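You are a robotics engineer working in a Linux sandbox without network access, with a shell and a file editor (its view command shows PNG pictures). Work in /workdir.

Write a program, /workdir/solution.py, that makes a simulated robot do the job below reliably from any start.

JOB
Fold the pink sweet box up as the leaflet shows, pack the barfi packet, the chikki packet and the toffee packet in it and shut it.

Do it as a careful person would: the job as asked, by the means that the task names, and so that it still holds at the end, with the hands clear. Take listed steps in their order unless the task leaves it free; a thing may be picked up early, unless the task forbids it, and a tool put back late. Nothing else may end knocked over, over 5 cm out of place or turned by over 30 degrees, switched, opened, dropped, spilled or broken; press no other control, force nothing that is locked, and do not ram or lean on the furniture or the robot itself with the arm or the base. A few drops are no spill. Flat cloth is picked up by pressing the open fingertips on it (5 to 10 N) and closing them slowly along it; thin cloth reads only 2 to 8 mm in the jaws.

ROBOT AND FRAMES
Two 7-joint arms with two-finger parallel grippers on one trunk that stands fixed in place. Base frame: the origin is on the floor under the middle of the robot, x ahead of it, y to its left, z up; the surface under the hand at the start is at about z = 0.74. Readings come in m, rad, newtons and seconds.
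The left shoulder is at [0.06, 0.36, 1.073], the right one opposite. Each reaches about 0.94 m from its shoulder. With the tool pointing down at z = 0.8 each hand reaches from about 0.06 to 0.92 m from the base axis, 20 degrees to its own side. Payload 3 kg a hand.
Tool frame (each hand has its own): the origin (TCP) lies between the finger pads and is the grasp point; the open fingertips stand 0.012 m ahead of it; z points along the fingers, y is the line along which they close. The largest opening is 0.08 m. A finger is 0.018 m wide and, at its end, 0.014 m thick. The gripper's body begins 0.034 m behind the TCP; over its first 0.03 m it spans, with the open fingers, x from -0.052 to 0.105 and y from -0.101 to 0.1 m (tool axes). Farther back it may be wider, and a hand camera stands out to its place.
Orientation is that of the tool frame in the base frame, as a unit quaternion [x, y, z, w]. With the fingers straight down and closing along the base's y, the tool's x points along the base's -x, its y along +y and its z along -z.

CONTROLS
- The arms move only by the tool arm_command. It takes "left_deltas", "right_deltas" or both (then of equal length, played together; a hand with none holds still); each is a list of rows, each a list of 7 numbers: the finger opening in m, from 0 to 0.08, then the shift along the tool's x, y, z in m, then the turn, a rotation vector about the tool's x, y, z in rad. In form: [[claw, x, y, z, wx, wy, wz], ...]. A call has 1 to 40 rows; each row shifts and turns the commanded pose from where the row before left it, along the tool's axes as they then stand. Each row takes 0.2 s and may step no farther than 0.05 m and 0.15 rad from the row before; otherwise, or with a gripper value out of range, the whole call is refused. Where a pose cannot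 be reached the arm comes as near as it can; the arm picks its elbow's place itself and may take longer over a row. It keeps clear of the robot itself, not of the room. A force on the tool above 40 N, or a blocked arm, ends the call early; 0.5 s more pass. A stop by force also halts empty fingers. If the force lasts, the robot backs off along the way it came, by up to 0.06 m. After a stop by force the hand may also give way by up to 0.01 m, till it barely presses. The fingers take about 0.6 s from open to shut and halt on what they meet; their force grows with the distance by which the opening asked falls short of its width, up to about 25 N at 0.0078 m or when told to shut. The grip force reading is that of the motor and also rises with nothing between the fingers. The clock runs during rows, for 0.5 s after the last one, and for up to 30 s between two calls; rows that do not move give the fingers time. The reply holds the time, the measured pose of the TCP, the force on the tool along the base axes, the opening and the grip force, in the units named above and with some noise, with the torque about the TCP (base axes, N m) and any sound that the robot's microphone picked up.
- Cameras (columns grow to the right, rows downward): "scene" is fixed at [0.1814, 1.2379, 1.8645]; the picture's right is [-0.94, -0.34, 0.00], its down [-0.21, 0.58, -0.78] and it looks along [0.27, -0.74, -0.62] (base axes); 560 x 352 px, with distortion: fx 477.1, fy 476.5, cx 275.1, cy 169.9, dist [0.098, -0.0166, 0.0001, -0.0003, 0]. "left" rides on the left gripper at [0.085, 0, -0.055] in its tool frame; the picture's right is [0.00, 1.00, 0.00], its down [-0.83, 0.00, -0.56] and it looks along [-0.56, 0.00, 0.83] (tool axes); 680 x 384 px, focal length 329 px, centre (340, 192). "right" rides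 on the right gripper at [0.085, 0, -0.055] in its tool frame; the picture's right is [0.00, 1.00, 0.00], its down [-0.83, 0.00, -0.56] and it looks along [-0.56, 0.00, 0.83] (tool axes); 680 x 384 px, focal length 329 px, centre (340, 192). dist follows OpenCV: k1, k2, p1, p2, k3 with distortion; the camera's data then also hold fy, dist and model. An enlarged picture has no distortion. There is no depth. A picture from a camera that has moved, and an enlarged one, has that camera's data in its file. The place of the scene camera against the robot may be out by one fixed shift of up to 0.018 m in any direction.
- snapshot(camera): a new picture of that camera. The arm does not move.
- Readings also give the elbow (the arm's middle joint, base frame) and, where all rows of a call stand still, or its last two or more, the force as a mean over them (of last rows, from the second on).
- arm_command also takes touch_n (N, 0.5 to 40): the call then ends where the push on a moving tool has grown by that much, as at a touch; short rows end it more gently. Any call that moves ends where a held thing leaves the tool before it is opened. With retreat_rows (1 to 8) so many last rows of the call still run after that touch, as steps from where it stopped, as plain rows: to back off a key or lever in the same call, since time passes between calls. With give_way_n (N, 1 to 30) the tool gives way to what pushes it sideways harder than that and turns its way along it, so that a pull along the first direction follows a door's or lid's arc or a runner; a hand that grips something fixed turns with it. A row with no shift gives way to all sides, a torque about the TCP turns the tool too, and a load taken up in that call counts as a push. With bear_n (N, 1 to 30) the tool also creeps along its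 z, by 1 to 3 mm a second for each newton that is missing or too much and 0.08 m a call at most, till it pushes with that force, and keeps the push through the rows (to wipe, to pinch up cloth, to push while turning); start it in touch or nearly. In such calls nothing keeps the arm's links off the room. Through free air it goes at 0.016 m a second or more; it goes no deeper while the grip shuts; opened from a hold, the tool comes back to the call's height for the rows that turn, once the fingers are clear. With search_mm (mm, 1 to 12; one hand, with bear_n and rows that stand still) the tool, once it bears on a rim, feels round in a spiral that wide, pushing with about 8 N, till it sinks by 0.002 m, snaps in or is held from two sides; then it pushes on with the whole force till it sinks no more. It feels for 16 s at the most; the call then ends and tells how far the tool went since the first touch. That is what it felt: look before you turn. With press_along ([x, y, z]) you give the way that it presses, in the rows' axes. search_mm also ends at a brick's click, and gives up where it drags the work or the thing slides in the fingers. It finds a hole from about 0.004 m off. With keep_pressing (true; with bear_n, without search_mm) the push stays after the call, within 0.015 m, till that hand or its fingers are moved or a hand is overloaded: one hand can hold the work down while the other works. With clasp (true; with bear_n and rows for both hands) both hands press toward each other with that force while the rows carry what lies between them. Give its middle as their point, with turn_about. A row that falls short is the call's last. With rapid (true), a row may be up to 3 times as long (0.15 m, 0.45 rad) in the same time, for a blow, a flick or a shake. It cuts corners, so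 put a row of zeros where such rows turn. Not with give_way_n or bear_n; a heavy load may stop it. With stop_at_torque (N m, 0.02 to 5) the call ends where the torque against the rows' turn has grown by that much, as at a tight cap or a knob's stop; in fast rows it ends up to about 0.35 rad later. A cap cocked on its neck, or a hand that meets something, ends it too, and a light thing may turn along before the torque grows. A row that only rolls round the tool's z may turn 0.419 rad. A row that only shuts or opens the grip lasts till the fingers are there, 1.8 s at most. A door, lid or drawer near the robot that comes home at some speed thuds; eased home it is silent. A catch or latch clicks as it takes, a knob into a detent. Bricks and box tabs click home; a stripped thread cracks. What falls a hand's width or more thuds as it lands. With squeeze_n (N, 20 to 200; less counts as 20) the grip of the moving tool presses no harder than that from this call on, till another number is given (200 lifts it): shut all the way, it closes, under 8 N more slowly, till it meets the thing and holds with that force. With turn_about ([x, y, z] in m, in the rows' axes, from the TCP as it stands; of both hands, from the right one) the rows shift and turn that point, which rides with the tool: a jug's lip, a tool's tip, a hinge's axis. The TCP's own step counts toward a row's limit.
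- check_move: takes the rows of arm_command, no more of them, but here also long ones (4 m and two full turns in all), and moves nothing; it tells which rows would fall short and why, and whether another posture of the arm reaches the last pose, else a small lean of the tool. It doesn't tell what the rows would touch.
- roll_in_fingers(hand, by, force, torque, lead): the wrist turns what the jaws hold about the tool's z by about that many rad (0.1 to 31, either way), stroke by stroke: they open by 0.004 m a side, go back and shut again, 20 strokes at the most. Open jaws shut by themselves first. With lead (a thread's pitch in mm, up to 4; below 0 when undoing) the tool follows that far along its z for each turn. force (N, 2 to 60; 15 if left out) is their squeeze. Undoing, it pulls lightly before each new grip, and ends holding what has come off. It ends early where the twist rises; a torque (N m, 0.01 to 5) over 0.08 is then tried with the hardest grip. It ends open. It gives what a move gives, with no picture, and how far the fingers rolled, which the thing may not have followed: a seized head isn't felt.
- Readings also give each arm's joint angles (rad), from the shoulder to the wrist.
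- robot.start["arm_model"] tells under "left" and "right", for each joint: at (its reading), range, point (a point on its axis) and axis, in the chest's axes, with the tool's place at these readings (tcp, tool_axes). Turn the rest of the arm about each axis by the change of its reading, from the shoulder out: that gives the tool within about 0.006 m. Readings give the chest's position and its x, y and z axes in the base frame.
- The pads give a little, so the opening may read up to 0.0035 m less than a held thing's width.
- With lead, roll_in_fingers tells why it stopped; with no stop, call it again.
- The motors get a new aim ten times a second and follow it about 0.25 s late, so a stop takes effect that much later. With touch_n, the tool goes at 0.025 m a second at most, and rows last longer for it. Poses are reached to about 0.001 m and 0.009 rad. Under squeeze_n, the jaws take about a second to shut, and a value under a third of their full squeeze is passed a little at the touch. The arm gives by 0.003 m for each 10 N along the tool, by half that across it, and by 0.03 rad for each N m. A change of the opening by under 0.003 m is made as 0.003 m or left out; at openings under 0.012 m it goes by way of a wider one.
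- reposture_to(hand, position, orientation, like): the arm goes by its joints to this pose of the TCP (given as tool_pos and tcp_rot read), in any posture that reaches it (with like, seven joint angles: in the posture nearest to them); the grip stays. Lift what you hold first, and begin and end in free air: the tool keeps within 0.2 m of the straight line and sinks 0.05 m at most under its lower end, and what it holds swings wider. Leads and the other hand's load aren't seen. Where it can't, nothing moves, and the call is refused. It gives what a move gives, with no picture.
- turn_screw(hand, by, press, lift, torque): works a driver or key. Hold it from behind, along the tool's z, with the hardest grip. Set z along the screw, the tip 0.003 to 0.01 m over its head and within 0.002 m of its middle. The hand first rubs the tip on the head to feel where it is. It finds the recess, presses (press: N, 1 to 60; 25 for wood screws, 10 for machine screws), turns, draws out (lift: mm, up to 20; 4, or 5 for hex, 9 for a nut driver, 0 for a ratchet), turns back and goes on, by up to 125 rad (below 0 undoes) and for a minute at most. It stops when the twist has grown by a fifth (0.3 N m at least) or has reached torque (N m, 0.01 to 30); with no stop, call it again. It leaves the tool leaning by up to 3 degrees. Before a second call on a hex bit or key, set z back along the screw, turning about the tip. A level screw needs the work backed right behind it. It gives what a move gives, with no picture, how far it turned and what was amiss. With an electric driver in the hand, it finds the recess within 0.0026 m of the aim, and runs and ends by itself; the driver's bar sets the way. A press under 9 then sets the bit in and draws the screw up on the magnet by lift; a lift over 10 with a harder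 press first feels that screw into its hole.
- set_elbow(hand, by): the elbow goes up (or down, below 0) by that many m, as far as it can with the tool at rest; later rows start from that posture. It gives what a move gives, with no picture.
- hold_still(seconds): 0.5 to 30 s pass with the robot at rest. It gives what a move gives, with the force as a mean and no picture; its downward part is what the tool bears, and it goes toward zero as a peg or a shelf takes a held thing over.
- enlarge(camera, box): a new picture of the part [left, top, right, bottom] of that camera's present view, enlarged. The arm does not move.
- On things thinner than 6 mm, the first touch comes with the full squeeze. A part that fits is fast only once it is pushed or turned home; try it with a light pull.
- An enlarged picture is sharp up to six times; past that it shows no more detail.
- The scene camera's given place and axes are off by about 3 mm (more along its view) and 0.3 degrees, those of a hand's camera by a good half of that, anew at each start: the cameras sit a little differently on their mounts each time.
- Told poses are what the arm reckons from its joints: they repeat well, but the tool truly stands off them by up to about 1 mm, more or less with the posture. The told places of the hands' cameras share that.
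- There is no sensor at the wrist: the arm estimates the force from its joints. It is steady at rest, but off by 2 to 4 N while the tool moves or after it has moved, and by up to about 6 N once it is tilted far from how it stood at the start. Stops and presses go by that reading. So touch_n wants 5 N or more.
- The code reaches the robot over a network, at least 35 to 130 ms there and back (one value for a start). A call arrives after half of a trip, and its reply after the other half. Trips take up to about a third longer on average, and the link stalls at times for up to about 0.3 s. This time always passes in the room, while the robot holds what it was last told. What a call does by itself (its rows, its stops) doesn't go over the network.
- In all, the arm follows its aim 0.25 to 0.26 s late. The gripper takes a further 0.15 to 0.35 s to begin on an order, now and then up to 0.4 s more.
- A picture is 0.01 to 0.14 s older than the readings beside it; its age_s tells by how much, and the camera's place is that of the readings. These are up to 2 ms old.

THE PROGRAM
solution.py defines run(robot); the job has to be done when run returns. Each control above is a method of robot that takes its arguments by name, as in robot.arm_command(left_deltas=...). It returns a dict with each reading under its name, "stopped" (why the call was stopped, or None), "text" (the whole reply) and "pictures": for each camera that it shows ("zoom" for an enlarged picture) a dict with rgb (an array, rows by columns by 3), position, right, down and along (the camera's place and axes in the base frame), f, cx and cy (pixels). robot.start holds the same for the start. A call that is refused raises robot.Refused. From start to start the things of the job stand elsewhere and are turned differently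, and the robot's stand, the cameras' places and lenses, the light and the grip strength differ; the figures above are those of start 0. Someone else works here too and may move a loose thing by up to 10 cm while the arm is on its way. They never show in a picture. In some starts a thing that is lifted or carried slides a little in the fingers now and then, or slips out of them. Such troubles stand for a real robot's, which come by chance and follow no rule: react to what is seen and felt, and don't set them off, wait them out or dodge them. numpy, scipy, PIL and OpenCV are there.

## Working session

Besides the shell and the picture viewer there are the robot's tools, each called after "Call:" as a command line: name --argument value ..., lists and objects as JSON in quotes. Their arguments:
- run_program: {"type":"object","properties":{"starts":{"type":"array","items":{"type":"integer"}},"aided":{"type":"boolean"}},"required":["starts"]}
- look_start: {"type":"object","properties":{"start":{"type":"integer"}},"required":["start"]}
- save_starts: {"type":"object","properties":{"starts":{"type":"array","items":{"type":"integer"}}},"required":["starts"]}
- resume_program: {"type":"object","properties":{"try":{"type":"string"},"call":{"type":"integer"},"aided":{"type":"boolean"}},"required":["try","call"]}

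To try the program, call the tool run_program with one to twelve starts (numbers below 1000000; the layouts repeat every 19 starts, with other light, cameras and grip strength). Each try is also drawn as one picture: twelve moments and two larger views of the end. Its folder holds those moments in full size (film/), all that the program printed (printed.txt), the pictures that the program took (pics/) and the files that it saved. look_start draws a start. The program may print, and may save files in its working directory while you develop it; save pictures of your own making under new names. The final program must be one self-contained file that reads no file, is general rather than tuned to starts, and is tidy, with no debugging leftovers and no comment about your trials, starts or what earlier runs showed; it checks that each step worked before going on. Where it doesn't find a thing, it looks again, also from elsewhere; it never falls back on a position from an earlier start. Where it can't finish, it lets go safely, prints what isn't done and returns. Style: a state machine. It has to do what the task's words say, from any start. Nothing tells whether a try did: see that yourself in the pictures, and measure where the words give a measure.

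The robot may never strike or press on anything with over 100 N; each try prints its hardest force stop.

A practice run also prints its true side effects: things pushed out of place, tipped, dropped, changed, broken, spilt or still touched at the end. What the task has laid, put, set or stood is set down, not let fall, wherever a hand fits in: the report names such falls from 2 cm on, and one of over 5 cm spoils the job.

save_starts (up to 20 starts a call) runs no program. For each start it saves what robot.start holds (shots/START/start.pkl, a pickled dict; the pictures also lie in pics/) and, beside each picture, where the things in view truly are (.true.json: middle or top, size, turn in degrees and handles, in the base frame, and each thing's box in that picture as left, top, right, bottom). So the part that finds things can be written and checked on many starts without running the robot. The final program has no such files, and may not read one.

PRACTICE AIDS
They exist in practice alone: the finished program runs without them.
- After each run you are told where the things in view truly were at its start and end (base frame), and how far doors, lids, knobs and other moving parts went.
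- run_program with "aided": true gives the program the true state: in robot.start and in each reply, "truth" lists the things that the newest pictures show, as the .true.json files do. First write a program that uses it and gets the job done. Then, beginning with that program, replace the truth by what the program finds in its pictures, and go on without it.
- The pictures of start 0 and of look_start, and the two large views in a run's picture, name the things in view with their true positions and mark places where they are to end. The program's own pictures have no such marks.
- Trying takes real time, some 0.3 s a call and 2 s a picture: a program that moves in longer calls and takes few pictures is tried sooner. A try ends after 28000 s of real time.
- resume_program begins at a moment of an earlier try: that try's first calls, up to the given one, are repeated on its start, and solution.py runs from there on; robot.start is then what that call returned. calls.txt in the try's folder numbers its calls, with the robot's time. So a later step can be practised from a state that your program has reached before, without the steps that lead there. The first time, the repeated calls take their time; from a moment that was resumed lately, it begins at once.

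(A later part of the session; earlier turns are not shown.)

```bash
cd /workdir; d=$(ls -d runs/*|tail -1); cat $d/log.txt | sed -E 's/ (l|r)(fe|be|o|t|i)=[-0-9.]+//g'; tail -3 $d/calls.txt
```

```text
  elbow [0.2183, -0.3329, 1.3579] [0.199, -0.305, 1.3628] [0.11, 0.237, 0.497, 2.285, 0.321, 0.49, -1.258] ['right hand out of reach, approached as far as the arm can: row 1']
 lean t=401.6 r [  38.8 -189.1  169.6] F[ 3.3 -0.8  0.5] g60.0 e[0 0 0] E[ 27 -34 132] B=90.1 F=90.3 T=0.7 lw=91.2 box[-1  1  2] 0 0
  elbow [0.271, -0.341, 1.321] [0.2611, -0.3158, 1.3262] [0.065, 0.44, 0.389, 2.002, 0.74, 0.604, -1.758] ['right hand out of reach, approached as far as the arm can: row 1']
 lean t=404.0 r [  38.9 -189.3  169.2] F[ 2.  -0.5 -1. ] g60.0 e[0 0 0] E[ 28 -35 131] B=90.1 F=90.3 T=0.7 lw=91.2 box[-1  1  2] 0 0
  elbow [0.2802, -0.3482, 1.3139] [0.272, -0.3198, 1.3191] [0.077, 0.471, 0.288, 1.99, 1.26, 0.817, -2.229] ['right hand out of reach, approached as far as the arm can: row 1']
 lean t=406.3 r [  39.7 -190.1  170.8] F[2.3 1.7 0. ] g60.0 e[0 0 0] E[ 29 -34 130] B=90.1 F=90.3 T=0.7 lw=91.2 box[-1  1  2] 0 0
  elbow [0.2911, -0.3419, 1.3029] [0.2911, -0.3419, 1.3029] [-0.04, 0.545, 0.34, 1.983, 1.449, 1.004, -2.442] ['right hand out of reach, approached as far as the arm can: row 1']
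 behind t=409.5 r [ 113.4 -129.5  132.8] F[ 2.2  0.9 -2.7] g60.0 e[0 0 0] E[ 36 -33 121] B=90.1 F=90.3 T=0.7 lw=91.2 rw=1.3 box[-1  1  2] 0 0
 w30 t=411.9 r [  71.9 -125.1  132.8] F[ 5.1 -2.4 -3.3] g59.7 e[0 0 0] E[ 34 -33 123] B=91.1 F=91.0 L=4.1 T=0.7 lw=91.2 rw=21.4 box[-1  1  3] 0 1
 w60 t=413.3 r [  54.  -110.   132.4] F[ 4.2 -0.4 -1.8] g59.7 e[0 0 0] E[ 34 -32 124] B=91.1 F=91.1 L=2.4 T=0.7 lw=91.2 rw=54.0 box[-1  1  3] 0 1
 w90 t=414.9 r [ 48.  -86.9 132.9] F[ 3.3 -0.8 -2.4] g60.0 e[0 0 0] E[ 34 -31 124] B=91.0 F=91.0 L=0.7 T=0.7 lw=91.2 rw=87.2 box[-1  1  3] 0 1
 w120 t=416.2 r [ 48.6 -66.  132.9] F[ 2.2  0.1 -1.4] g60.0 e[0 0 0] E[ 34 -30 123] B=90.8 F=90.5 L=0.8 T=0.7 lw=91.2 rw=122.2 box[0 1 2] 0 0
 w158 t=417.6 r [ 47.6 -49.2 132.4] F[ 3.4 -2.2 -1.2] g15.5 e[0 0 0] E[ 34 -30 123] B=89.8 F=90.0 T=0.7 lw=91.2 rw=159.7 box[0 1 2] 0 0
 dwell t=424.1 r [ 48.  -49.  132.7] F[ 2.8 -0.6 -1.1] g16.5 e[0 0 0] E[ 34 -30 123] B=89.8 F=89.9 T=0.7 lw=91.2 rw=158.4 box[0 1 2] 0 0
 off t=427.4 r [  21.  -191.4  168.9] F[ 1.8  0.8 -0.7] g60.0 e[0 0 0] E[ 25 -30 134] B=89.9 F=90.0 T=0.7 lw=91.2 rw=93.0 box[0 1 2] 0 0
 t=429.0 r [ -69.5 -150.   190.3] F[0.8 0.7 0.2] g60.0 e[0 0 0] E[ 18 -27 136] B=89.9 F=90.0 T=0.7 lw=91.2 rw=93.0 box[0 1 2] 0 0
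 grip t=439.9 r [-54.3 -32.9  46.2] F[-0.6  0.4  0.8] g3.0 e[0 0 0] E[ 26 -18 126] B=89.9 F=90.1 T=0.7 lw=91.1 rw=88.1 box[0 1 1] 0 0
hold t=442.4 r [-54.4 -32.9  46.2] F[ 0.3 -0.1 10.5] g3.0 e[0 0 0] E[ 26 -18 126] B=89.9 F=90.2 T=0.7 lw=91.1 rw=88.1 box[0 1 2] 0 0
 grip t=446.3 l [ 54.4  37.9 209. ] F[2.9 1.9 0. ] g3.0 e[0 0 0] E[ 22  30 135] B=89.9 F=90.1 lw=91.1 rw=88.1 box[0 1 2] 0 0
 L30 t=448.1 l [106.6  37.2 199.1] F[-0.8  0.9  7.8] g3.0 e[0 0 0] E[ 26  29 132] B=84.4 F=89.9 L=-19.1 T=23.1 lw=91.1 rw=88.1 box[0 1 1] 0 0
 L60 t=449.8 l [146.2  36.7 160.4] F[ 2.2 -0.7  4.9] g2.7 e[0 0 0] E[ 30  28 128] B=88.0 F=89.9 L=-55.7 T=57.2 lw=91.1 rw=88.1 box[0 1 1] 0 0
 L90 t=451.7 l [160.5  37.2 106.5] F[ 1.9 -0.4  3.6] g3.0 e[0 0 0] E[ 32  28 125] B=89.0 F=89.9 L=-87.9 T=88.9 lw=91.1 rw=88.1 box[0 1 1] 0 0
 L108 t=454.1 l [143.2  37.7  70.4] F[2.  1.3 1.9] g3.0 e[0 0 0] E[ 32  34 127] B=88.9 F=90.0 L=-106.8 T=129.8 lw=91.1 rw=88.1 box[-1  1  1] 0 0
 dwell t=460.6 l [143.   37.7  70.1] F[2.6 1.  1.8] g3.0 e[0 0 0] E[ 32  34 127] B=88.9 F=90.0 L=-107.0 T=129.9 lw=91.1 rw=88.1 box[-1  1  1] 0 0
 back t=462.9 l [152.9  37.4 139.3] F[-0.7  1.8 -1.5] g3.0 e[0 0 0] E[ 33  36 126] B=89.7 F=90.0 L=-70.3 T=70.8 lw=91.1 rw=88.1 box[-1  1  1] 0 0
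 off t=465.6 l [152.2  37.3 219.5] F[0.1 1.3 0.3] g40.0 e[0 0 0] E[ 30  36 129] B=89.6 F=90.0 L=-66.2 T=70.6 lw=91.1 box[-1  1  1] 0 0
end t=476.5 r [ -49.3 -249.4  249.9] F[0.1 1.2 0.8] g30.0 e[0 0 0] E[ 15 -31 138] lw=91.1 rw=88.1 box[-1  1  1] 0 0
271 476.5 s arm_command
272 476.6 s snapshot
273 476.7 s enlarge
```

```bash
cd /workdir; ls; cat dev/base.py; echo ------; cat dev/prim.py
```

```text
dev
pics
runs
shots
solution.py
start0
import numpy as np, cv2, json, pickle
from scipy.spatial.transform import Rotation as Rot

def Rq(q): return Rot.from_quat(q).as_matrix()
def Rz(a): return Rot.from_rotvec([0,0,a]).as_matrix()
def Rv(v): return Rot.from_rotvec(v).as_matrix()
DOWN=np.diag([-1.,1.,-1.])
D=np.radians
np.set_printoptions(suppress=True)
LOG=open('log.txt','w'); JL=open('joints.txt','w')
def log(*a):
    print(*a,file=LOG); LOG.flush()
def unit(v):
    v=np.array(v,float); return v/np.linalg.norm(v)
def ori(cam,lean=(0,0)):
    """camera side azimuth (deg, box frame), lean of the wrist toward (u,v) in deg"""
    return Rv([-D(lean[1]),D(lean[0]),0])@Rz(D(cam)+np.pi)@DOWN

SHORT={'front wall':'F','back wall':'B','lid':'L','tuck flap':'T','left front ear':'lfe','left back ear':'lbe','right front ear':'rfe','right back ear':'rbe',
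'left outer wall':'lo','left wall top':'lt','left inner wall':'li','right outer wall':'ro','right wall top':'rt','right inner wall':'ri','left lid wing':'lw','right lid wing':'rw'}
class Arms:
    def __init__(s,robot):
        s.r=robot; s.last=robot.start
        s.cmd={}; s.grip={}
        s.O=np.array([0,0,0.74]); s.B=np.eye(3)
        for h in ('left','right'):
            s.cmd[h]=s.pose(h); s.grip[h]=float(np.clip(s.last[h+'_gripper_width'],0,0.08))
    def pose(s,h):
        return np.array(s.last[h+'_tool_pos']),Rq(s.last[h+'_tcp_rot'])
    def setbox(s,x,y,yaw): s.O=np.array([x,y,0.74]); s.B=Rz(D(yaw))
    def W(s,p,R,pt=(0,0,12)):
        R=s.B@R
        return s.O+s.B@np.array(p)/1000-R@np.array(pt)/1000,R
    def where(s,h,pt=(0,0,12),cmd=False):
        p,R=s.cmd[h] if cmd else s.pose(h)
        return s.B.T@(p+R@np.array(pt)/1000-s.O)*1000
    def run(s,paths,step=0.04,ang=0.13,**kw):
        """paths: hand -> list of (p,R,g) world; equal length"""
        rows={h:[] for h in paths}; cur={h:s.cmd[h] for h in paths}; gs=dict(s.grip)
        for i in range(len(next(iter(paths.values())))):
            n=1
            for h in paths:
                p,R,g=paths[h][i]; p0,R0=cur[h]
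                n=max(n,int(np.ceil(np.linalg.norm(p-p0)/step-1e-6)),int(np.ceil(Rot.from_matrix(R0.T@R).magnitude()/ang)))
            for h in paths:
                p,R,g=paths[h][i]; p0,R0=cur[h]
                if g is not None: gs[h]=g
                rv=Rot.from_matrix(R0.T@R).as_rotvec();Rc=R0
                for k in range(n):
                    rows[h].append([float(x) for x in (gs[h],*(Rc.T@((p-p0)/n)),*(rv/n))]); Rc=Rc@Rv(rv/n)
                cur[h]=(p,R)
        N=len(next(iter(rows.values())))
        for k in range(0,N,40):
            s.last=s.r.arm_command(**{h+'_deltas':rows[h][k:k+40] for h in rows},**kw)
            for ln in s.last['text'].split('\n'):
                if not ln.startswith(('t:','left_','right_','chest','left joints','right joints','stops so far','hardest press')): log('  >>',ln[:330])
            print(json.dumps([s.last['t']]+[s.last[h+k] for h in ('left','right') for k in ('_joint angles','_elbow','_tool_pos','_tcp_rot')]),file=JL,flush=True)
            if s.last['stopped']: break
        s.grip=gs
        for h in paths: s.cmd[h]=cur[h] if not (s.last['stopped'] or 'bear_n' in kw or 'out of reach' in s.last['text']) else s.pose(h)
        return s.last
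    def go(s,h,p,R,g=None,pt=(0,0,12),**kw):
        return s.run({h:[(*s.W(p,R,pt),g)]},**kw)
    def path(s,h,pts,g=None,pt=(0,0,12),**kw):
        return s.run({h:[(*s.W(p,R,pt),g) for p,R in pts]},**kw)
    def elbow(s,h,by):
        e=s.last[h+'_elbow']; s.last=s.r.set_elbow(hand=h,by=by); log('  elbow',e,s.last[h+'_elbow'],s.last[h+'_joint angles'],[l for l in s.last['text'].split('\n') if not l.startswith(('t:','left_','right_','chest','left joints','right joints','stops so far','hardest press'))])
    def angles(s):
        return {SHORT[t['name'][15:]]:t['now'] for t in s.last.get('truth',[]) if 'now' in t}
    def show(s,tag,h=None,pt=(0,0,12)):
        o=f"{tag} t={s.last['t']:.1f}"
        for k in ([h] if h else []):
            o+=f" {k[0]} {np.round(s.where(k,pt),1)} F{np.round(s.B.T@np.array(s.last[k+'_force']),1)} g{s.last[k+'_gripper_width']*1000:.1f} e{np.round(np.degrees(s.B.T@Rot.from_matrix(s.pose(k)[1]@s.cmd[k][1].T).as_rotvec())).astype(int)}"
            o+=f" E{np.round(np.array(s.last[k+'_elbow'])*100).astype(int)}"
        o+=' '+' '.join(f'{k}={v:.1f}' for k,v in sorted(s.angles().items()) if abs(v)>0.4)
        for t in s.last.get('truth',[]):
            if t['name']=='pink sweet box': o+=f" box{np.round(s.B.T@(np.array(t['centre'])-s.O)*1000).astype(int)} {t['yaw']+90:.0f} {t['tilt']}"
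        for k in s.last:
            if 'sound' in k or 'heard' in k: o+=f' {k}:{s.last[k]}'
        log(o)
    def snap(s,cam):
        r=s.r.snapshot(camera=cam)
        if 'truth' in r: s.last['truth']=r['truth']
        return r
    def zoom(s,cam,p,half=0.2,c=None):
        c=c or s.r.snapshot(camera=cam)["pictures"][cam]
        d=s.O+s.B@np.array(p)/1000-c['position'];z=d@c['along']
        x,y=c['f']*(d@c['right'])/z+c['cx'],c['f']*(d@c['down'])/z+c['cy']
        w=c['f']*half/z;h=w*0.63
        r=s.r.enlarge(camera=cam,box=[max(0,x-w),max(0,y-h),min(559,x+w),min(351,y+h)])
        if 'truth' in r: s.last['truth']=r['truth']
        return r
def true_frame(A):
    T={t['name'][15:]:t for t in A.last['truth'] if t['name'].startswith('pink')}
    M={'':(0,0),'back wall':(54,0),'front wall':(-54,0),'left outer wall':(0,93.3),'right outer wall':(0,-93.3)}
    ang=A.angles()
    flat=lambda *k: all(abs(ang.get(x,9))<3 for x in k)
    if flat('B'): M.update({'lid':(125,0),'left back ear':(90,90),'right back ear':(90,-90)})
    if flat('B','L'): M.update({'tuck flap':(229.7,0),'left lid wing':(175.8,82.2),'right lid wing':(175.8,-82.2)})
    if flat('F'): M.update({'left front ear':(-90,90),'right front ear':(-90,-90)})
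    if flat('lo'): M.update({'left wall top':(0,164.2),'left inner wall':(0,171.1)})
    if flat('ro'): M.update({'right wall top':(0,-164.2),'right inner wall':(0,-171.1)})
    a=np.array([complex(*M[k])/1000 for k in M if k in T]);b=np.array([complex(*T[k].get('pivot',T[k]['centre'])[:2]) for k in M if k in T])
    r=((b-b.mean())*np.conj(a-a.mean())).sum();r/=abs(r);o=b.mean()-r*a.mean()
    A.setbox(o.real,o.imag,np.degrees(np.angle(r)))
    log('frame',round(o.real,4),round(o.imag,4),round(np.degrees(np.angle(r)),2),len(a))
------
Z=np.array([0,0,1.])
HAND={1:'left',-1:'right'}
def sync(A,h): A.cmd[h]=A.pose(h)
def rise(A,h,z,g=None):
    """straight up so that the fingertips are at z"""
    p,R=A.cmd[h]; A.run({h:[(p+Z*max(0.02,z-A.where(h)[2])/1000,R,g)]},step=0.02); sync(A,h)
def press(A,h,N,d=-Z,rows=8,**kw):
    R=A.B.T@A.cmd[h][1]
    A.run({h:[(*A.cmd[h],None)]*rows},bear_n=N,press_along=[float(x) for x in R.T@d],**kw)
def force(A,h): return A.B.T@np.array(A.last[h+'_force'])
def nudge(A,h,d,g=None,step=0.003,**kw):
    p,R=A.cmd[h]; A.run({h:[(p+A.B@np.array(d,float)/1000,R,g)]},step=step,**kw)
def bear(A,h,F,n=3):
    for k in range(n):
        e=force(A,h)-np.array(F,float)
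        if k and np.abs(e).max()<2: break
        nudge(A,h,e/np.array([3.5,3.5,2.5])+(np.array([-0.2,0,0])*-e[2]/2.5))
def hold(A,h,p,R,N=25,g=0.08,pt=(0,0,12),top=60,pre=(0,0)):
    p=np.array(p,float)
    A.path(h,[(p+Z*top,R),(p+Z*5,R)],g,pt=pt,step=0.03)
    nudge(A,h,(0,0,-15),touch_n=5); sync(A,h)
    bear(A,h,(*pre,N)); A.show('hold',h,pt)
def tilt(R,n,a):
    """lean the wrist by a degrees toward the horizontal direction n"""
    return Rv(np.cross(Z,n)*D(a))@R
def lead(R,n,g):
    """leading bottom edge of the finger that faces -n"""
    return (0,np.sign(-n@R[:,1])*(g*500+13.5),12)
def arc(P,n,a,r,w=0): return np.array([*P,1.4])+n*(r*np.cos(D(a))+w*np.sin(D(a)))+Z*(r*np.sin(D(a))-w*np.cos(D(a)))
def edge_lift(A,h,P,n,r,R0,N=10,g=0.08,top=45,key=None,step=0.004,lam=8,dl=0.2,z0=0.6):
    n=np.array([*n,0.]); pt=lead(R0,n,g); R=tilt(R0,-n,lam)
    p=np.array([*P,z0])+n*(r+5)
    A.path(h,[(p+Z*70,R),(p+Z*8,R)],g,pt=pt,step=0.03); A.go(h,p-Z*3,R,pt=pt,step=0.003); A.show(' table',h,pt)
    p[2]=A.where(h,pt)[2]-0.2; A.go(h,p,R,pt=pt); A.show(' level',h,pt)
    press(A,h,N,-n,rows=7); A.show(' in',h,pt)
    q=A.where(h,pt); off=q-arc(P,n,0,r)
    R=A.B.T@A.cmd[h][1]
    A.path(h,[(arc(P,n,a,r)+off,tilt(R0,-n,lam+dl*a)) for a in np.arange(4,top+1,4)],pt=pt,step=0.05,bear_n=N,press_along=[float(x) for x in R.T@-n])
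    A.show(' up',h,pt)
    A.go(h,A.where(h,pt)+n*30+Z*5,R0,pt=pt,step=0.01); sync(A,h); A.show(' rel',h,pt)
def fold(A,h,P,n,r,R0,a0,a1,g=0.08,dwell=7,rr=None,N=None):
    n=np.array([*n,0.]); pt=lead(R0,n,g); rr=rr or r-11
    zs=max(2.5,min(r*np.sin(D(a0))-10,8))
    p0=np.array([*P,zs])+n*(r*np.cos(D(a0))+8)
    A.path(h,[(p0+Z*40,R0),(p0,R0)],g,pt=pt,step=0.02)
    W=[]
    for a in np.r_[np.arange(a0,a1,6),a1]:
        w=arc(P,n,a,rr,1.4)
        if a<90:
            k=np.clip((a-a0)/40,0,1); e=arc(P,n,a,r,1.4)
            zz=e[2]-(r*np.sin(D(a0))-zs)
            w=np.array([*(e[:2]-n[:2]*1),min(zz,w[2]) if a>45 else zz])
        W.append((w,R0))
    A.path(h,W,pt=pt,step=0.008); A.show(' over',h,pt)
    A.last=A.r.hold_still(seconds=dwell); A.show(' dwell',h,pt)
    A.path(h,[(arc(P,n,a,rr+k,1.4),R0) for a,k in ((a1-15,0),(a1-35,3),(a1-50,8))]+[(arc(P,n,80,r+25),R0)],pt=pt,step=0.01); A.show(' back',h,pt)

def front_ear(A,s,top=148,z=36,g=60):
    h=HAND[s]; R=ori(90*s); c=np.array([-54,90*s,0.])
    def pose(a,g,r=39):
        """centre of the hand when the rear finger bears on the ear at angle a"""
        e=c+np.array([np.sin(D(a)),s*np.cos(D(a)),0])*r; nrm=np.array([-np.cos(D(a)),s*np.sin(D(a)),0])
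        f=e+nrm*1.4+np.array([6.75*np.clip(nrm[0]*4,-1,1),9*np.clip(nrm[1]*4,-1,1),0])
        return np.array([f[0]-6.75-g/2,f[1],z]),R,g/1000
    p0=pose(0,g)[0]-[12,0,0]
    A.path(h,[(p0+Z*60,R),(p0,R)],g/1000,step=0.03)
    W=[pose(a,g) for a in range(0,121,10)]
    A.run({h:[(*A.W(p,R),gg) for p,R,gg in W]},step=0.008); A.show(' swept',h)
    gap=2.8+39*np.sin(D(top)); p=np.array([-55.4+gap/2,s*(90+39*np.cos(D(top))+9),z])
    A.go(h,p,R,gap/1000,step=0.002); A.show(' shut',h)
    A.last=A.r.hold_still(seconds=7); A.show(' dwell',h)
    A.go(h,(-45,s*80,z),R,0.04,step=0.003)
    A.go(h,(-45,s*112,z),R,0.04,step=0.008); A.show(' open',h)
    rise(A,h,100); A.show(' off',h)

def grip_front(A,s,N=12,v=62,lean=18,z=46):
    """the hand of side s takes the front wall near its own end"""
    h=HAND[s]; R=ori(90*s,(0,lean*s)); p=np.array([-55,v*s,z])
    A.path(h,[(p+Z*70,R),(p,R)],0.045,step=0.03)
    A.go(h,p,R,0.0); A.show(' grip',h)
    if N: bear(A,h,(0,0,N)); A.show('hold',h)
def drop_front(A,s):
    h=HAND[s]; bear(A,h,(0,0,0),n=1); nudge(A,h,(0,0,0),g=0.03); rise(A,h,130)
def side_path(s,u=-4):
    """(pose of the hand's centre at the fingertips, R, g)"""
    n=np.array([0,s,0.]); W=[]
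    def lead_at(v,z,lam,g):
        R=tilt(ori(180),n,lam); y=R[:,1]*s
        return np.array([u,v*s,z])+y*(g/2+13.5),R,g/1000
    def trail_at(v,z,lam,g):
        R=tilt(ori(180),n,lam); y=R[:,1]*s
        return np.array([u,v*s,z])-y*g/2,R,g/1000
    up=[lead_at(*a,65) for a in ((222,52,10),(208,73,17),(188,92,25),(160,106,33),(128,112,40),(98,108,45))]
    over=[trail_at(*a) for a in ((125,43,45,65),(110,45,45,65),(97,47,45,65),(97,47,36,58),(97,46,27,51),(97,44,18,44),(97,42,9,36),(97,38,0,28))]
    return up,over
def about(P,a,p,R):
    Q=Rv([0,D(a),0]); P=np.array([P[0],0,P[1]]); return Q@(np.array(p,float)-P)+P,Q@R
def part(A,name):
    for t in A.last['truth']:
        if t['name'].endswith(name): return np.round(A.B.T@(np.array(t['centre'])-A.O)*1000)
def raise_back(A,to):
    pt=(9,40,0); uh=255
    def hook(lean,yaw=12): return Rz(D(yaw))@ori(180,(0,lean))
    grip_front(A,-1,N=0)
    def slope(g,du=0):
        p,R=about((-54,1.4),g,(-55,-62,46.5),ori(-90,(0,-18)))
        return p+[348*(1-np.cos(D(g)))+du,0,348*np.sin(D(g))],R
    A.path('right',[slope(g,-g) for g in (3,8,16)],step=0.02)
    A.setbox(*to)
    A.path('right',[slope(g,-8) for g in (18,25,32)],step=0.015,ang=0.04)
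    A.path('left',[((100,240,150),hook(40)),((uh,135,70),hook(40)),((uh,110,23),hook(40))],0.08,pt=pt)
    A.snap('left'); A.show('inclined','left',pt); log(part(A,'flap'))
    A.go('left',(uh-8,77,23),hook(40),pt=pt,step=0.006); A.show('under','left',pt)
    W={'left':[],'right':[]}
    for g,z,l in ((28,34,46),(22,48,58),(14,60,70),(6,70,80),(0,70,80)):
        W['left'].append((*A.W((uh-8*g/32,77,z),hook(l),pt),0.08)); W['right'].append((*A.W(*slope(g,-8*g/32)),0))
    A.run(W,step=0.012); A.snap('left'); A.show('down','right'); log(part(A,'flap'))
    nudge(A,'right',(0,0,0),g=0.03); rise(A,'right',110)
    RH=ori(180,(2,-15))
    A.go('right',(-26,-70,110),RH,0.0)
    hold(A,'right',(-26,-70,6),RH,20,g=0.0,top=30)
    r=uh-54
    arcp=lambda a:((54+r*np.cos(D(a)),77,1.4+r*np.sin(D(a))),hook(max(70,85-a/4),12))
    A.path('left',[arcp(a) for a in range(28,99,10)],pt=pt,step=0.025); A.show('up','left',pt)
    A.last=A.r.hold_still(seconds=4); A.snap('left'); A.show('dwell','left',pt)
    A.path('left',[arcp(a) for a in range(88,41,-10)],pt=pt,step=0.025); A.show('back','left',pt)
    p,R=arcp(43); A.path('left',[(np.add(p,(0,90,10)),R),((130,230,270),ori(180,(0,20)))],pt=pt); A.show('off','left',pt)
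def overfold_back(A,top=144):
    rise(A,'right',130)
    A.run({'right':[(*A.W((0,-200,100),ori(-90)),0.08)],'left':[(*A.W((130,130,290),ori(90)),0)]})
    hold(A,'right',(0,-200,5),ori(-90),25,top=30)
    R=ori(0,(20,0)); pt=(-9,0,12.6); v=15
    def at(a,r,w=1.4): return (54+r*np.cos(D(a))+w*np.sin(D(a)),v,1.4+r*np.sin(D(a))-w*np.cos(D(a)))
    A.path('left',[((190,60,250),ori(30)),((255,v,195),ori(0)),((255,v,128),ori(0))],0.0,pt=pt); A.snap('scene'); A.show('behind','left',pt)
    fwd=[(at(a,218),ori(0,(np.clip(a/4-10,0,20),0))) for a in range(41,122,8)]+[(at(121+9*k,218-160*k),R) for k in (0.25,0.5,0.75,1)]
    A.path('left',fwd[:11],pt=pt,step=0.025); A.snap('scene'); A.show('over','left',pt)
    A.path('left',fwd[11:],pt=pt,step=0.015); A.show('slid','left',pt)
    for a in (135,140,top):
        A.go('left',at(a,58),R,pt=pt,step=0.003); A.show(f'press{a}','left',pt)
    A.last=A.r.hold_still(seconds=7); A.snap('scene'); A.show('dwell','left',pt)
    A.path('left',[(at(130,58),R)]+fwd[:3:-1],pt=pt,step=0.025); A.show('back','left',pt)
    A.go('left',np.add(fwd[4][0],(10,0,60)),fwd[4][1],pt=pt); A.snap('scene'); A.show('off','left',pt)
def back_ear(A,s,top=148):
    h=HAND[s]
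    K=np.array([[-20,0,42,42,40,44,0,83],[-5,0,42,42,40,44,0,83],[15,5,38,43,40,36,0,86],[30,22,29,46,39,24,0,87],[45,42,21,44,39,20,0,87],[60,62,15,43,39,20,0,86],
                [90,90,8,40,40,20,6,82],[120,90,4,39,41,20,12,75],[150,90,3,39,42,20,12,71]],float)
    def pose(a):
        psi,lam,z,r,g,out,b=[np.interp(a,K[:,0],K[:,i]) for i in range(1,8)]
        n=np.array([-np.sin(D(psi)),s*np.cos(D(psi)),0]); R=tilt(tilt(ori(s*(90+psi)),n,lam),np.array([0,s,0.]),out)
        f=r*np.sin(D(a))-1.4*np.cos(D(a))
        c=np.array([54+(z-1.4)/np.tan(D(b))-f/np.sin(D(b)),s*(90+r*np.cos(D(a))+1.4*np.sin(D(a))),z])
        o=np.array([np.cos(D(psi)),s*np.sin(D(psi)),0])
        return (*A.W(c,R,(-9*np.clip((a-psi)/10,0,1),np.sign(o@R[:,1])*g/2,12)),g/1000)
    R=ori(90*s,(0,42*s))
    A.path(h,[((42,170*s,120),R),((42,162*s,46),R),((42,130*s,42),R)],0.08,step=0.025); A.snap(h); A.show(' astride',h)
    A.go(h,(42,130*s,42),R,0.044)
    for a0,a1 in ((-5,30),(30,60),(60,90),(90,top)):
        A.run({h:[pose(a) for a in np.linspace(a0,a1,5)]},step=0.008); A.show(f' ear{a1}',h)
    A.last=A.r.hold_still(seconds=6); A.snap(h); A.show(' dwell',h)
    p,R,g=pose(90)
    A.run({h:[pose(120),(p,R,g),(p+A.B@[-0.025,0,0.005],R,g),(p+A.B@[-0.03,0,0.06],R,g)]},step=0.012); A.show(' off',h)
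def pull_back(A,s,to=42):
    h=HAND[s]; R=ori(90*s,(0,12*s)); pt=(0,40*np.sign(R[0,1]),12)
    A.path(h,[((60,180*s,150),R),((115,170*s,125),R),((115,122*s,125),R)],0.08,pt=pt,step=0.03)
    A.go(h,(to,122*s,125),R,pt=pt,step=0.012); A.snap(h); A.show(' pulled',h,pt)
    A.path(h,[((85,122*s,125),R),((85,175*s,130),R)],pt=pt,step=0.015); A.show(' off',h,pt)
def roll(A,s):
    h=HAND[s]; n=np.array([0,s,0.]); R=ori(180); pt=lead(R,n,0.065)
    A.go(h,(0,250*s,150),R,0.065)
    edge_lift(A,h,(0,167*s),(0,s),72.3,R,N=8,top=64,dl=0.35,g=0.065)
    A.snap(h); A.show(' lifted',h)
    A.path(h,[((0,248*s,30),R),((0,248*s,1.5),R)],pt=pt,step=0.01)
    A.path(h,[((0,238*s,1.5),R),((0,235*s,15),R),((0,231*s,30),tilt(R,n,4))],pt=pt,step=0.005); A.show(' up',h,pt)
    up,over=side_path(s)
    for W in (up,over[:3],over[3:]):
        A.run({h:[(*A.W(p,R),g) for p,R,g in W]},step=0.008); A.show(' roll',h)
    def trail_at(v,z,lam,g,gc=None):
        R=tilt(ori(180),n,lam); y=R[:,1]*s
        return np.array([-4,v*s,z])-y*g/2,R,(g if gc is None else gc)/1000
    A.go(h,*trail_at(95,27.5,0,30),step=0.003); A.show(' low',h)
    A.go(h,*trail_at(95,27.5,0,19,0),step=0.003); A.last=A.r.hold_still(seconds=0.5); A.show(' shut',h)
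    for lam,z in ((4,30),(0,27)):
        A.go(h,*trail_at(94.7,z,lam,10,0),step=0.003); A.last=A.r.hold_still(seconds=0.5); A.show(f' lam{lam}',h)
    A.go(h,*trail_at(100,30,0,24));A.last=A.r.hold_still(seconds=1); A.show(' open',h)
    rise(A,h,110); A.show(' off',h)
def move_box(A,h,to):
    s=1 if h=='left' else -1
    A.setbox(*to); A.go(h,(-55,62*s,47),ori(90*s,(0,18*s)),step=0.012,ang=0.04); bear(A,h,(0,0,12)); A.show('moved',h)
def seat(A,s,N=20):
    h=HAND[s]; R=ori(180)
    A.path(h,[((-3,88*s,100),R)],0.0); A.go(h,(-3,88*s,79),R,step=0.01)
    for z in (74,72,70,68,66):
        A.go(h,(-3,88*s,z),R,step=0.003); A.show(f' seat{z}',h)
        if 'click' in str(A.last.get('heard')) or force(A,h)[2]>N: break
    rise(A,h,110); A.show(' off',h)
def wing(A,s,top=156,z=133):
    h=HAND[s]; R=ori(90*s,(0,80*s)); ys=-np.sign(R[0,1])
    def pose(w,e,g,du=0):
        p=(54-e*np.sin(D(w))+1.4*np.cos(D(w))+du,s*(83.6+e*np.cos(D(w))+1.4*np.sin(D(w))),z)
        return (*A.W(p,R,(0,ys*(g/2+(13.5 if w<=90 else 0)),12.6)),g/1000)
    p,Rw,g=pose(0,45,60,14); v=A.B@[0,s,0]
    A.elbow(h,0.2)
    for lean in (35,55,70):
        A.go(h,(40,190*s,170),ori(90*s,(0,lean*s)),0.06); A.show(' lean',h); A.elbow(h,0.2)
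    A.run({h:[(p+v*0.04,Rw,g),(p,Rw,g)]},step=0.03); A.snap(h); A.show(' behind',h)
    for W in ([(0,45,60),(15,45,60,-3),(30,45,60,-5)],[(45,46,60,-5),(60,47,60,-4)],[(75,49,60,-2),(90,50,60)],[(105,38,60),(120,40,60)],[(130,39,52),(140,39,40),(148,39,29),(top,39,2.8+39*np.sin(D(top)))]):
        A.run({h:[pose(*w) for w in W]},step=0.006); A.show(f' w{W[-1][0]}',h)
    A.last=A.r.hold_still(seconds=6); A.snap(h); A.show(' dwell',h)
    p,Rw,g=pose(95,38,60)
    A.run({h:[pose(140,39,40),pose(120,40,60),(p,Rw,g),(p+v*0.07,Rw,g),(*A.W((20,190*s,170),ori(90*s,(0,40*s))),0.06)]},step=0.02); A.snap(h); A.show(' off',h)
def flap(A,v=38,back=108,lean=22):
    h='left'
    def at(L,lam,e=32):
        c=np.array([54+104.7*np.sin(D(L))-e*np.sin(D(lam)),v,72.4+104.7*np.cos(D(L))+e*np.cos(D(lam))])
        return c,ori(90,(-lam,0))
    p,R=at(0,0); A.path(h,[((20,150,270),R),(p+Z*60,R),(p,R)],0.05,step=0.03); A.go(h,p,R,0.0); A.show(' grip',h)
    for W in ([(10,0),(20,0),(30,0)],[(40,0),(50,0),(60,0)],[(70,0),(80,0),(90,0)],[(100,lean/3),(back,lean*0.7),(back,lean)]):
        A.path(h,[at(*w) for w in W],step=0.012); A.show(f' L{W[-1][0]}',h)
    A.last=A.r.hold_still(seconds=6); A.snap(h); A.show(' dwell',h)
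    A.path(h,[at(*w) for w in ((100,10),(90,3),(80,0),(70,0))],step=0.012); A.show(' back',h)
    nudge(A,h,(0,0,0),g=0.04); rise(A,h,220); A.snap(h); A.show(' off',h)
```

View /workdir/runs/034_start0/film.png

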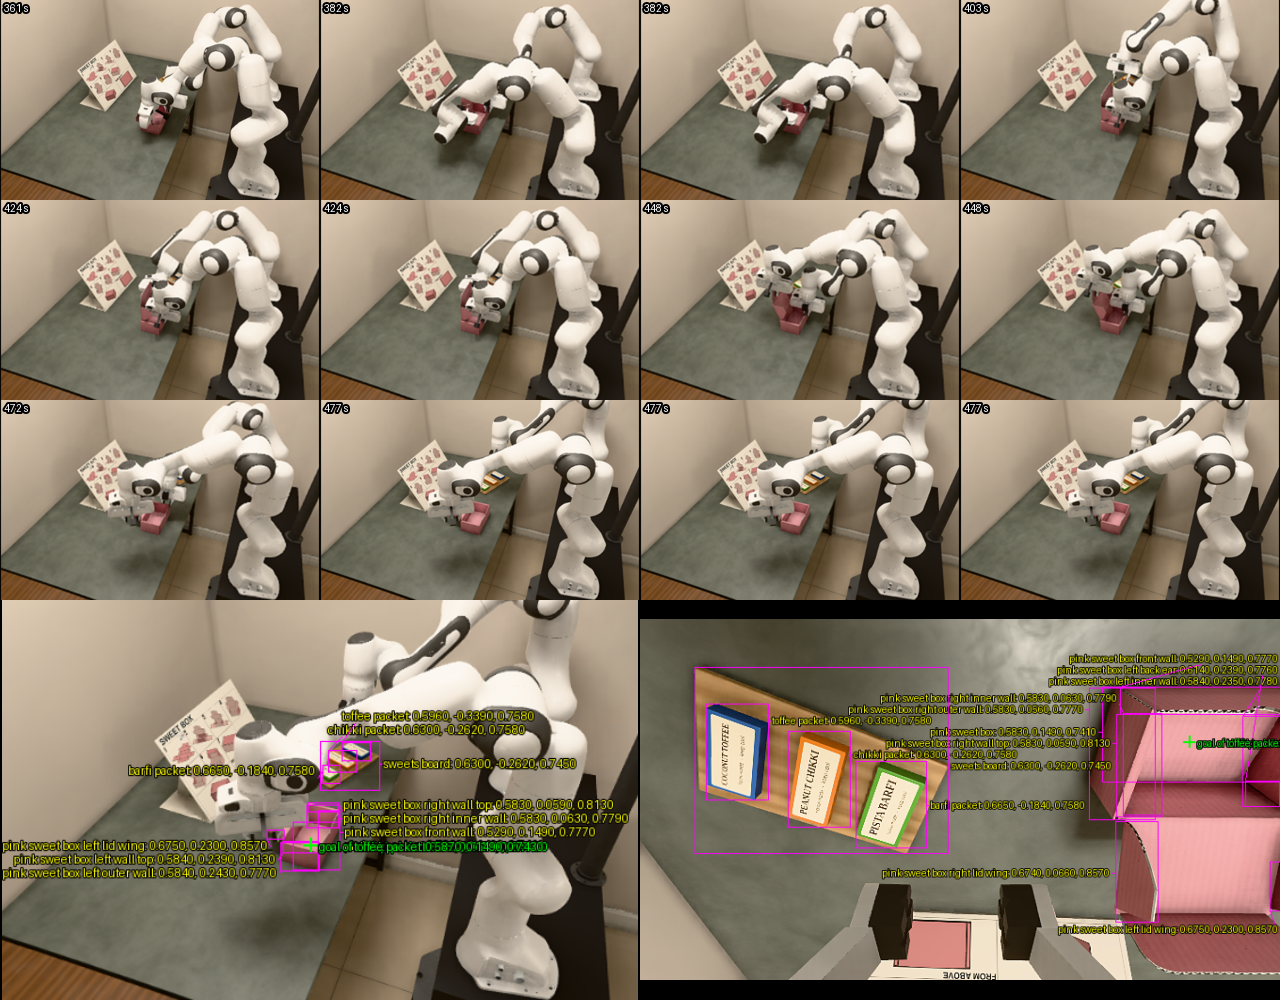

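```bash
cd /workdir; cat runs/034_start0/log.txt | sed -E 's/ (l|r)(fe|be|o|t|i)=[-0-9.]+//g'; ls runs/034_start0/pics runs/034_start0/film; cat runs/034_start0/printed.txt
```

```text
  elbow [0.2183, -0.3329, 1.3579] [0.199, -0.305, 1.3628] [0.11, 0.237, 0.497, 2.285, 0.321, 0.49, -1.258] ['right hand out of reach, approached as far as the arm can: row 1']
 lean t=401.6 r [  38.8 -189.1  169.6] F[ 3.3 -0.8  0.5] g60.0 e[0 0 0] E[ 27 -34 132] B=90.1 F=90.3 T=0.7 lw=91.2 box[-1  1  2] 0 0
  elbow [0.271, -0.341, 1.321] [0.2611, -0.3158, 1.3262] [0.065, 0.44, 0.389, 2.002, 0.74, 0.604, -1.758] ['right hand out of reach, approached as far as the arm can: row 1']
 lean t=404.0 r [  38.9 -189.3  169.2] F[ 2.  -0.5 -1. ] g60.0 e[0 0 0] E[ 28 -35 131] B=90.1 F=90.3 T=0.7 lw=91.2 box[-1  1  2] 0 0
  elbow [0.2802, -0.3482, 1.3139] [0.272, -0.3198, 1.3191] [0.077, 0.471, 0.288, 1.99, 1.26, 0.817, -2.229] ['right hand out of reach, approached as far as the arm can: row 1']
 lean t=406.3 r [  39.7 -190.1  170.8] F[2.3 1.7 0. ] g60.0 e[0 0 0] E[ 29 -34 130] B=90.1 F=90.3 T=0.7 lw=91.2 box[-1  1  2] 0 0
  elbow [0.2911, -0.3419, 1.3029] [0.2911, -0.3419, 1.3029] [-0.04, 0.545, 0.34, 1.983, 1.449, 1.004, -2.442] ['right hand out of reach, approached as far as the arm can: row 1']
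 behind t=409.5 r [ 113.4 -129.5  132.8] F[ 2.2  0.9 -2.7] g60.0 e[0 0 0] E[ 36 -33 121] B=90.1 F=90.3 T=0.7 lw=91.2 rw=1.3 box[-1  1  2] 0 0
 w30 t=411.9 r [  71.9 -125.1  132.8] F[ 5.1 -2.4 -3.3] g59.7 e[0 0 0] E[ 34 -33 123] B=91.1 F=91.0 L=4.1 T=0.7 lw=91.2 rw=21.4 box[-1  1  3] 0 1
 w60 t=413.3 r [  54.  -110.   132.4] F[ 4.2 -0.4 -1.8] g59.7 e[0 0 0] E[ 34 -32 124] B=91.1 F=91.1 L=2.4 T=0.7 lw=91.2 rw=54.0 box[-1  1  3] 0 1
 w90 t=414.9 r [ 48.  -86.9 132.9] F[ 3.3 -0.8 -2.4] g60.0 e[0 0 0] E[ 34 -31 124] B=91.0 F=91.0 L=0.7 T=0.7 lw=91.2 rw=87.2 box[-1  1  3] 0 1
 w120 t=416.2 r [ 48.6 -66.  132.9] F[ 2.2  0.1 -1.4] g60.0 e[0 0 0] E[ 34 -30 123] B=90.8 F=90.5 L=0.8 T=0.7 lw=91.2 rw=122.2 box[0 1 2] 0 0
 w158 t=417.6 r [ 47.6 -49.2 132.4] F[ 3.4 -2.2 -1.2] g15.5 e[0 0 0] E[ 34 -30 123] B=89.8 F=90.0 T=0.7 lw=91.2 rw=159.7 box[0 1 2] 0 0
 dwell t=424.1 r [ 48.  -49.  132.7] F[ 2.8 -0.6 -1.1] g16.5 e[0 0 0] E[ 34 -30 123] B=89.8 F=89.9 T=0.7 lw=91.2 rw=158.4 box[0 1 2] 0 0
 off t=427.4 r [  21.  -191.4  168.9] F[ 1.8  0.8 -0.7] g60.0 e[0 0 0] E[ 25 -30 134] B=89.9 F=90.0 T=0.7 lw=91.2 rw=93.0 box[0 1 2] 0 0
 t=429.0 r [ -69.5 -150.   190.3] F[0.8 0.7 0.2] g60.0 e[0 0 0] E[ 18 -27 136] B=89.9 F=90.0 T=0.7 lw=91.2 rw=93.0 box[0 1 2] 0 0
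 grip t=439.9 r [-54.3 -32.9  46.2] F[-0.6  0.4  0.8] g3.0 e[0 0 0] E[ 26 -18 126] B=89.9 F=90.1 T=0.7 lw=91.1 rw=88.1 box[0 1 1] 0 0
hold t=442.4 r [-54.4 -32.9  46.2] F[ 0.3 -0.1 10.5] g3.0 e[0 0 0] E[ 26 -18 126] B=89.9 F=90.2 T=0.7 lw=91.1 rw=88.1 box[0 1 2] 0 0
 grip t=446.3 l [ 54.4  37.9 209. ] F[2.9 1.9 0. ] g3.0 e[0 0 0] E[ 22  30 135] B=89.9 F=90.1 lw=91.1 rw=88.1 box[0 1 2] 0 0
 L30 t=448.1 l [106.6  37.2 199.1] F[-0.8  0.9  7.8] g3.0 e[0 0 0] E[ 26  29 132] B=84.4 F=89.9 L=-19.1 T=23.1 lw=91.1 rw=88.1 box[0 1 1] 0 0
 L60 t=449.8 l [146.2  36.7 160.4] F[ 2.2 -0.7  4.9] g2.7 e[0 0 0] E[ 30  28 128] B=88.0 F=89.9 L=-55.7 T=57.2 lw=91.1 rw=88.1 box[0 1 1] 0 0
 L90 t=451.7 l [160.5  37.2 106.5] F[ 1.9 -0.4  3.6] g3.0 e[0 0 0] E[ 32  28 125] B=89.0 F=89.9 L=-87.9 T=88.9 lw=91.1 rw=88.1 box[0 1 1] 0 0
 L108 t=454.1 l [143.2  37.7  70.4] F[2.  1.3 1.9] g3.0 e[0 0 0] E[ 32  34 127] B=88.9 F=90.0 L=-106.8 T=129.8 lw=91.1 rw=88.1 box[-1  1  1] 0 0
 dwell t=460.6 l [143.   37.7  70.1] F[2.6 1.  1.8] g3.0 e[0 0 0] E[ 32  34 127] B=88.9 F=90.0 L=-107.0 T=129.9 lw=91.1 rw=88.1 box[-1  1  1] 0 0
 back t=462.9 l [152.9  37.4 139.3] F[-0.7  1.8 -1.5] g3.0 e[0 0 0] E[ 33  36 126] B=89.7 F=90.0 L=-70.3 T=70.8 lw=91.1 rw=88.1 box[-1  1  1] 0 0
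 off t=465.6 l [152.2  37.3 219.5] F[0.1 1.3 0.3] g40.0 e[0 0 0] E[ 30  36 129] B=89.6 F=90.0 L=-66.2 T=70.6 lw=91.1 box[-1  1  1] 0 0
end t=476.5 r [ -49.3 -249.4  249.9] F[0.1 1.2 0.8] g30.0 e[0 0 0] E[ 15 -31 138] lw=91.1 rw=88.1 box[-1  1  1] 0 0
runs/034_start0/film:
00_361s.png
01_382s.png
02_382s.png
03_403s.png
04_424s.png
05_424s.png
06_448s.png
07_448s.png
08_472s.png
09_477s.png
10_477s.png
11_477s.png

runs/034_start0/pics:
282_right.json
282_right.png
290_right.json
290_right.png
292_right.json
292_right.png
312_left.json
312_left.png
316_left.json
316_left.png
324_scene.json
324_scene.png
325_zoom.json
325_zoom.png
```

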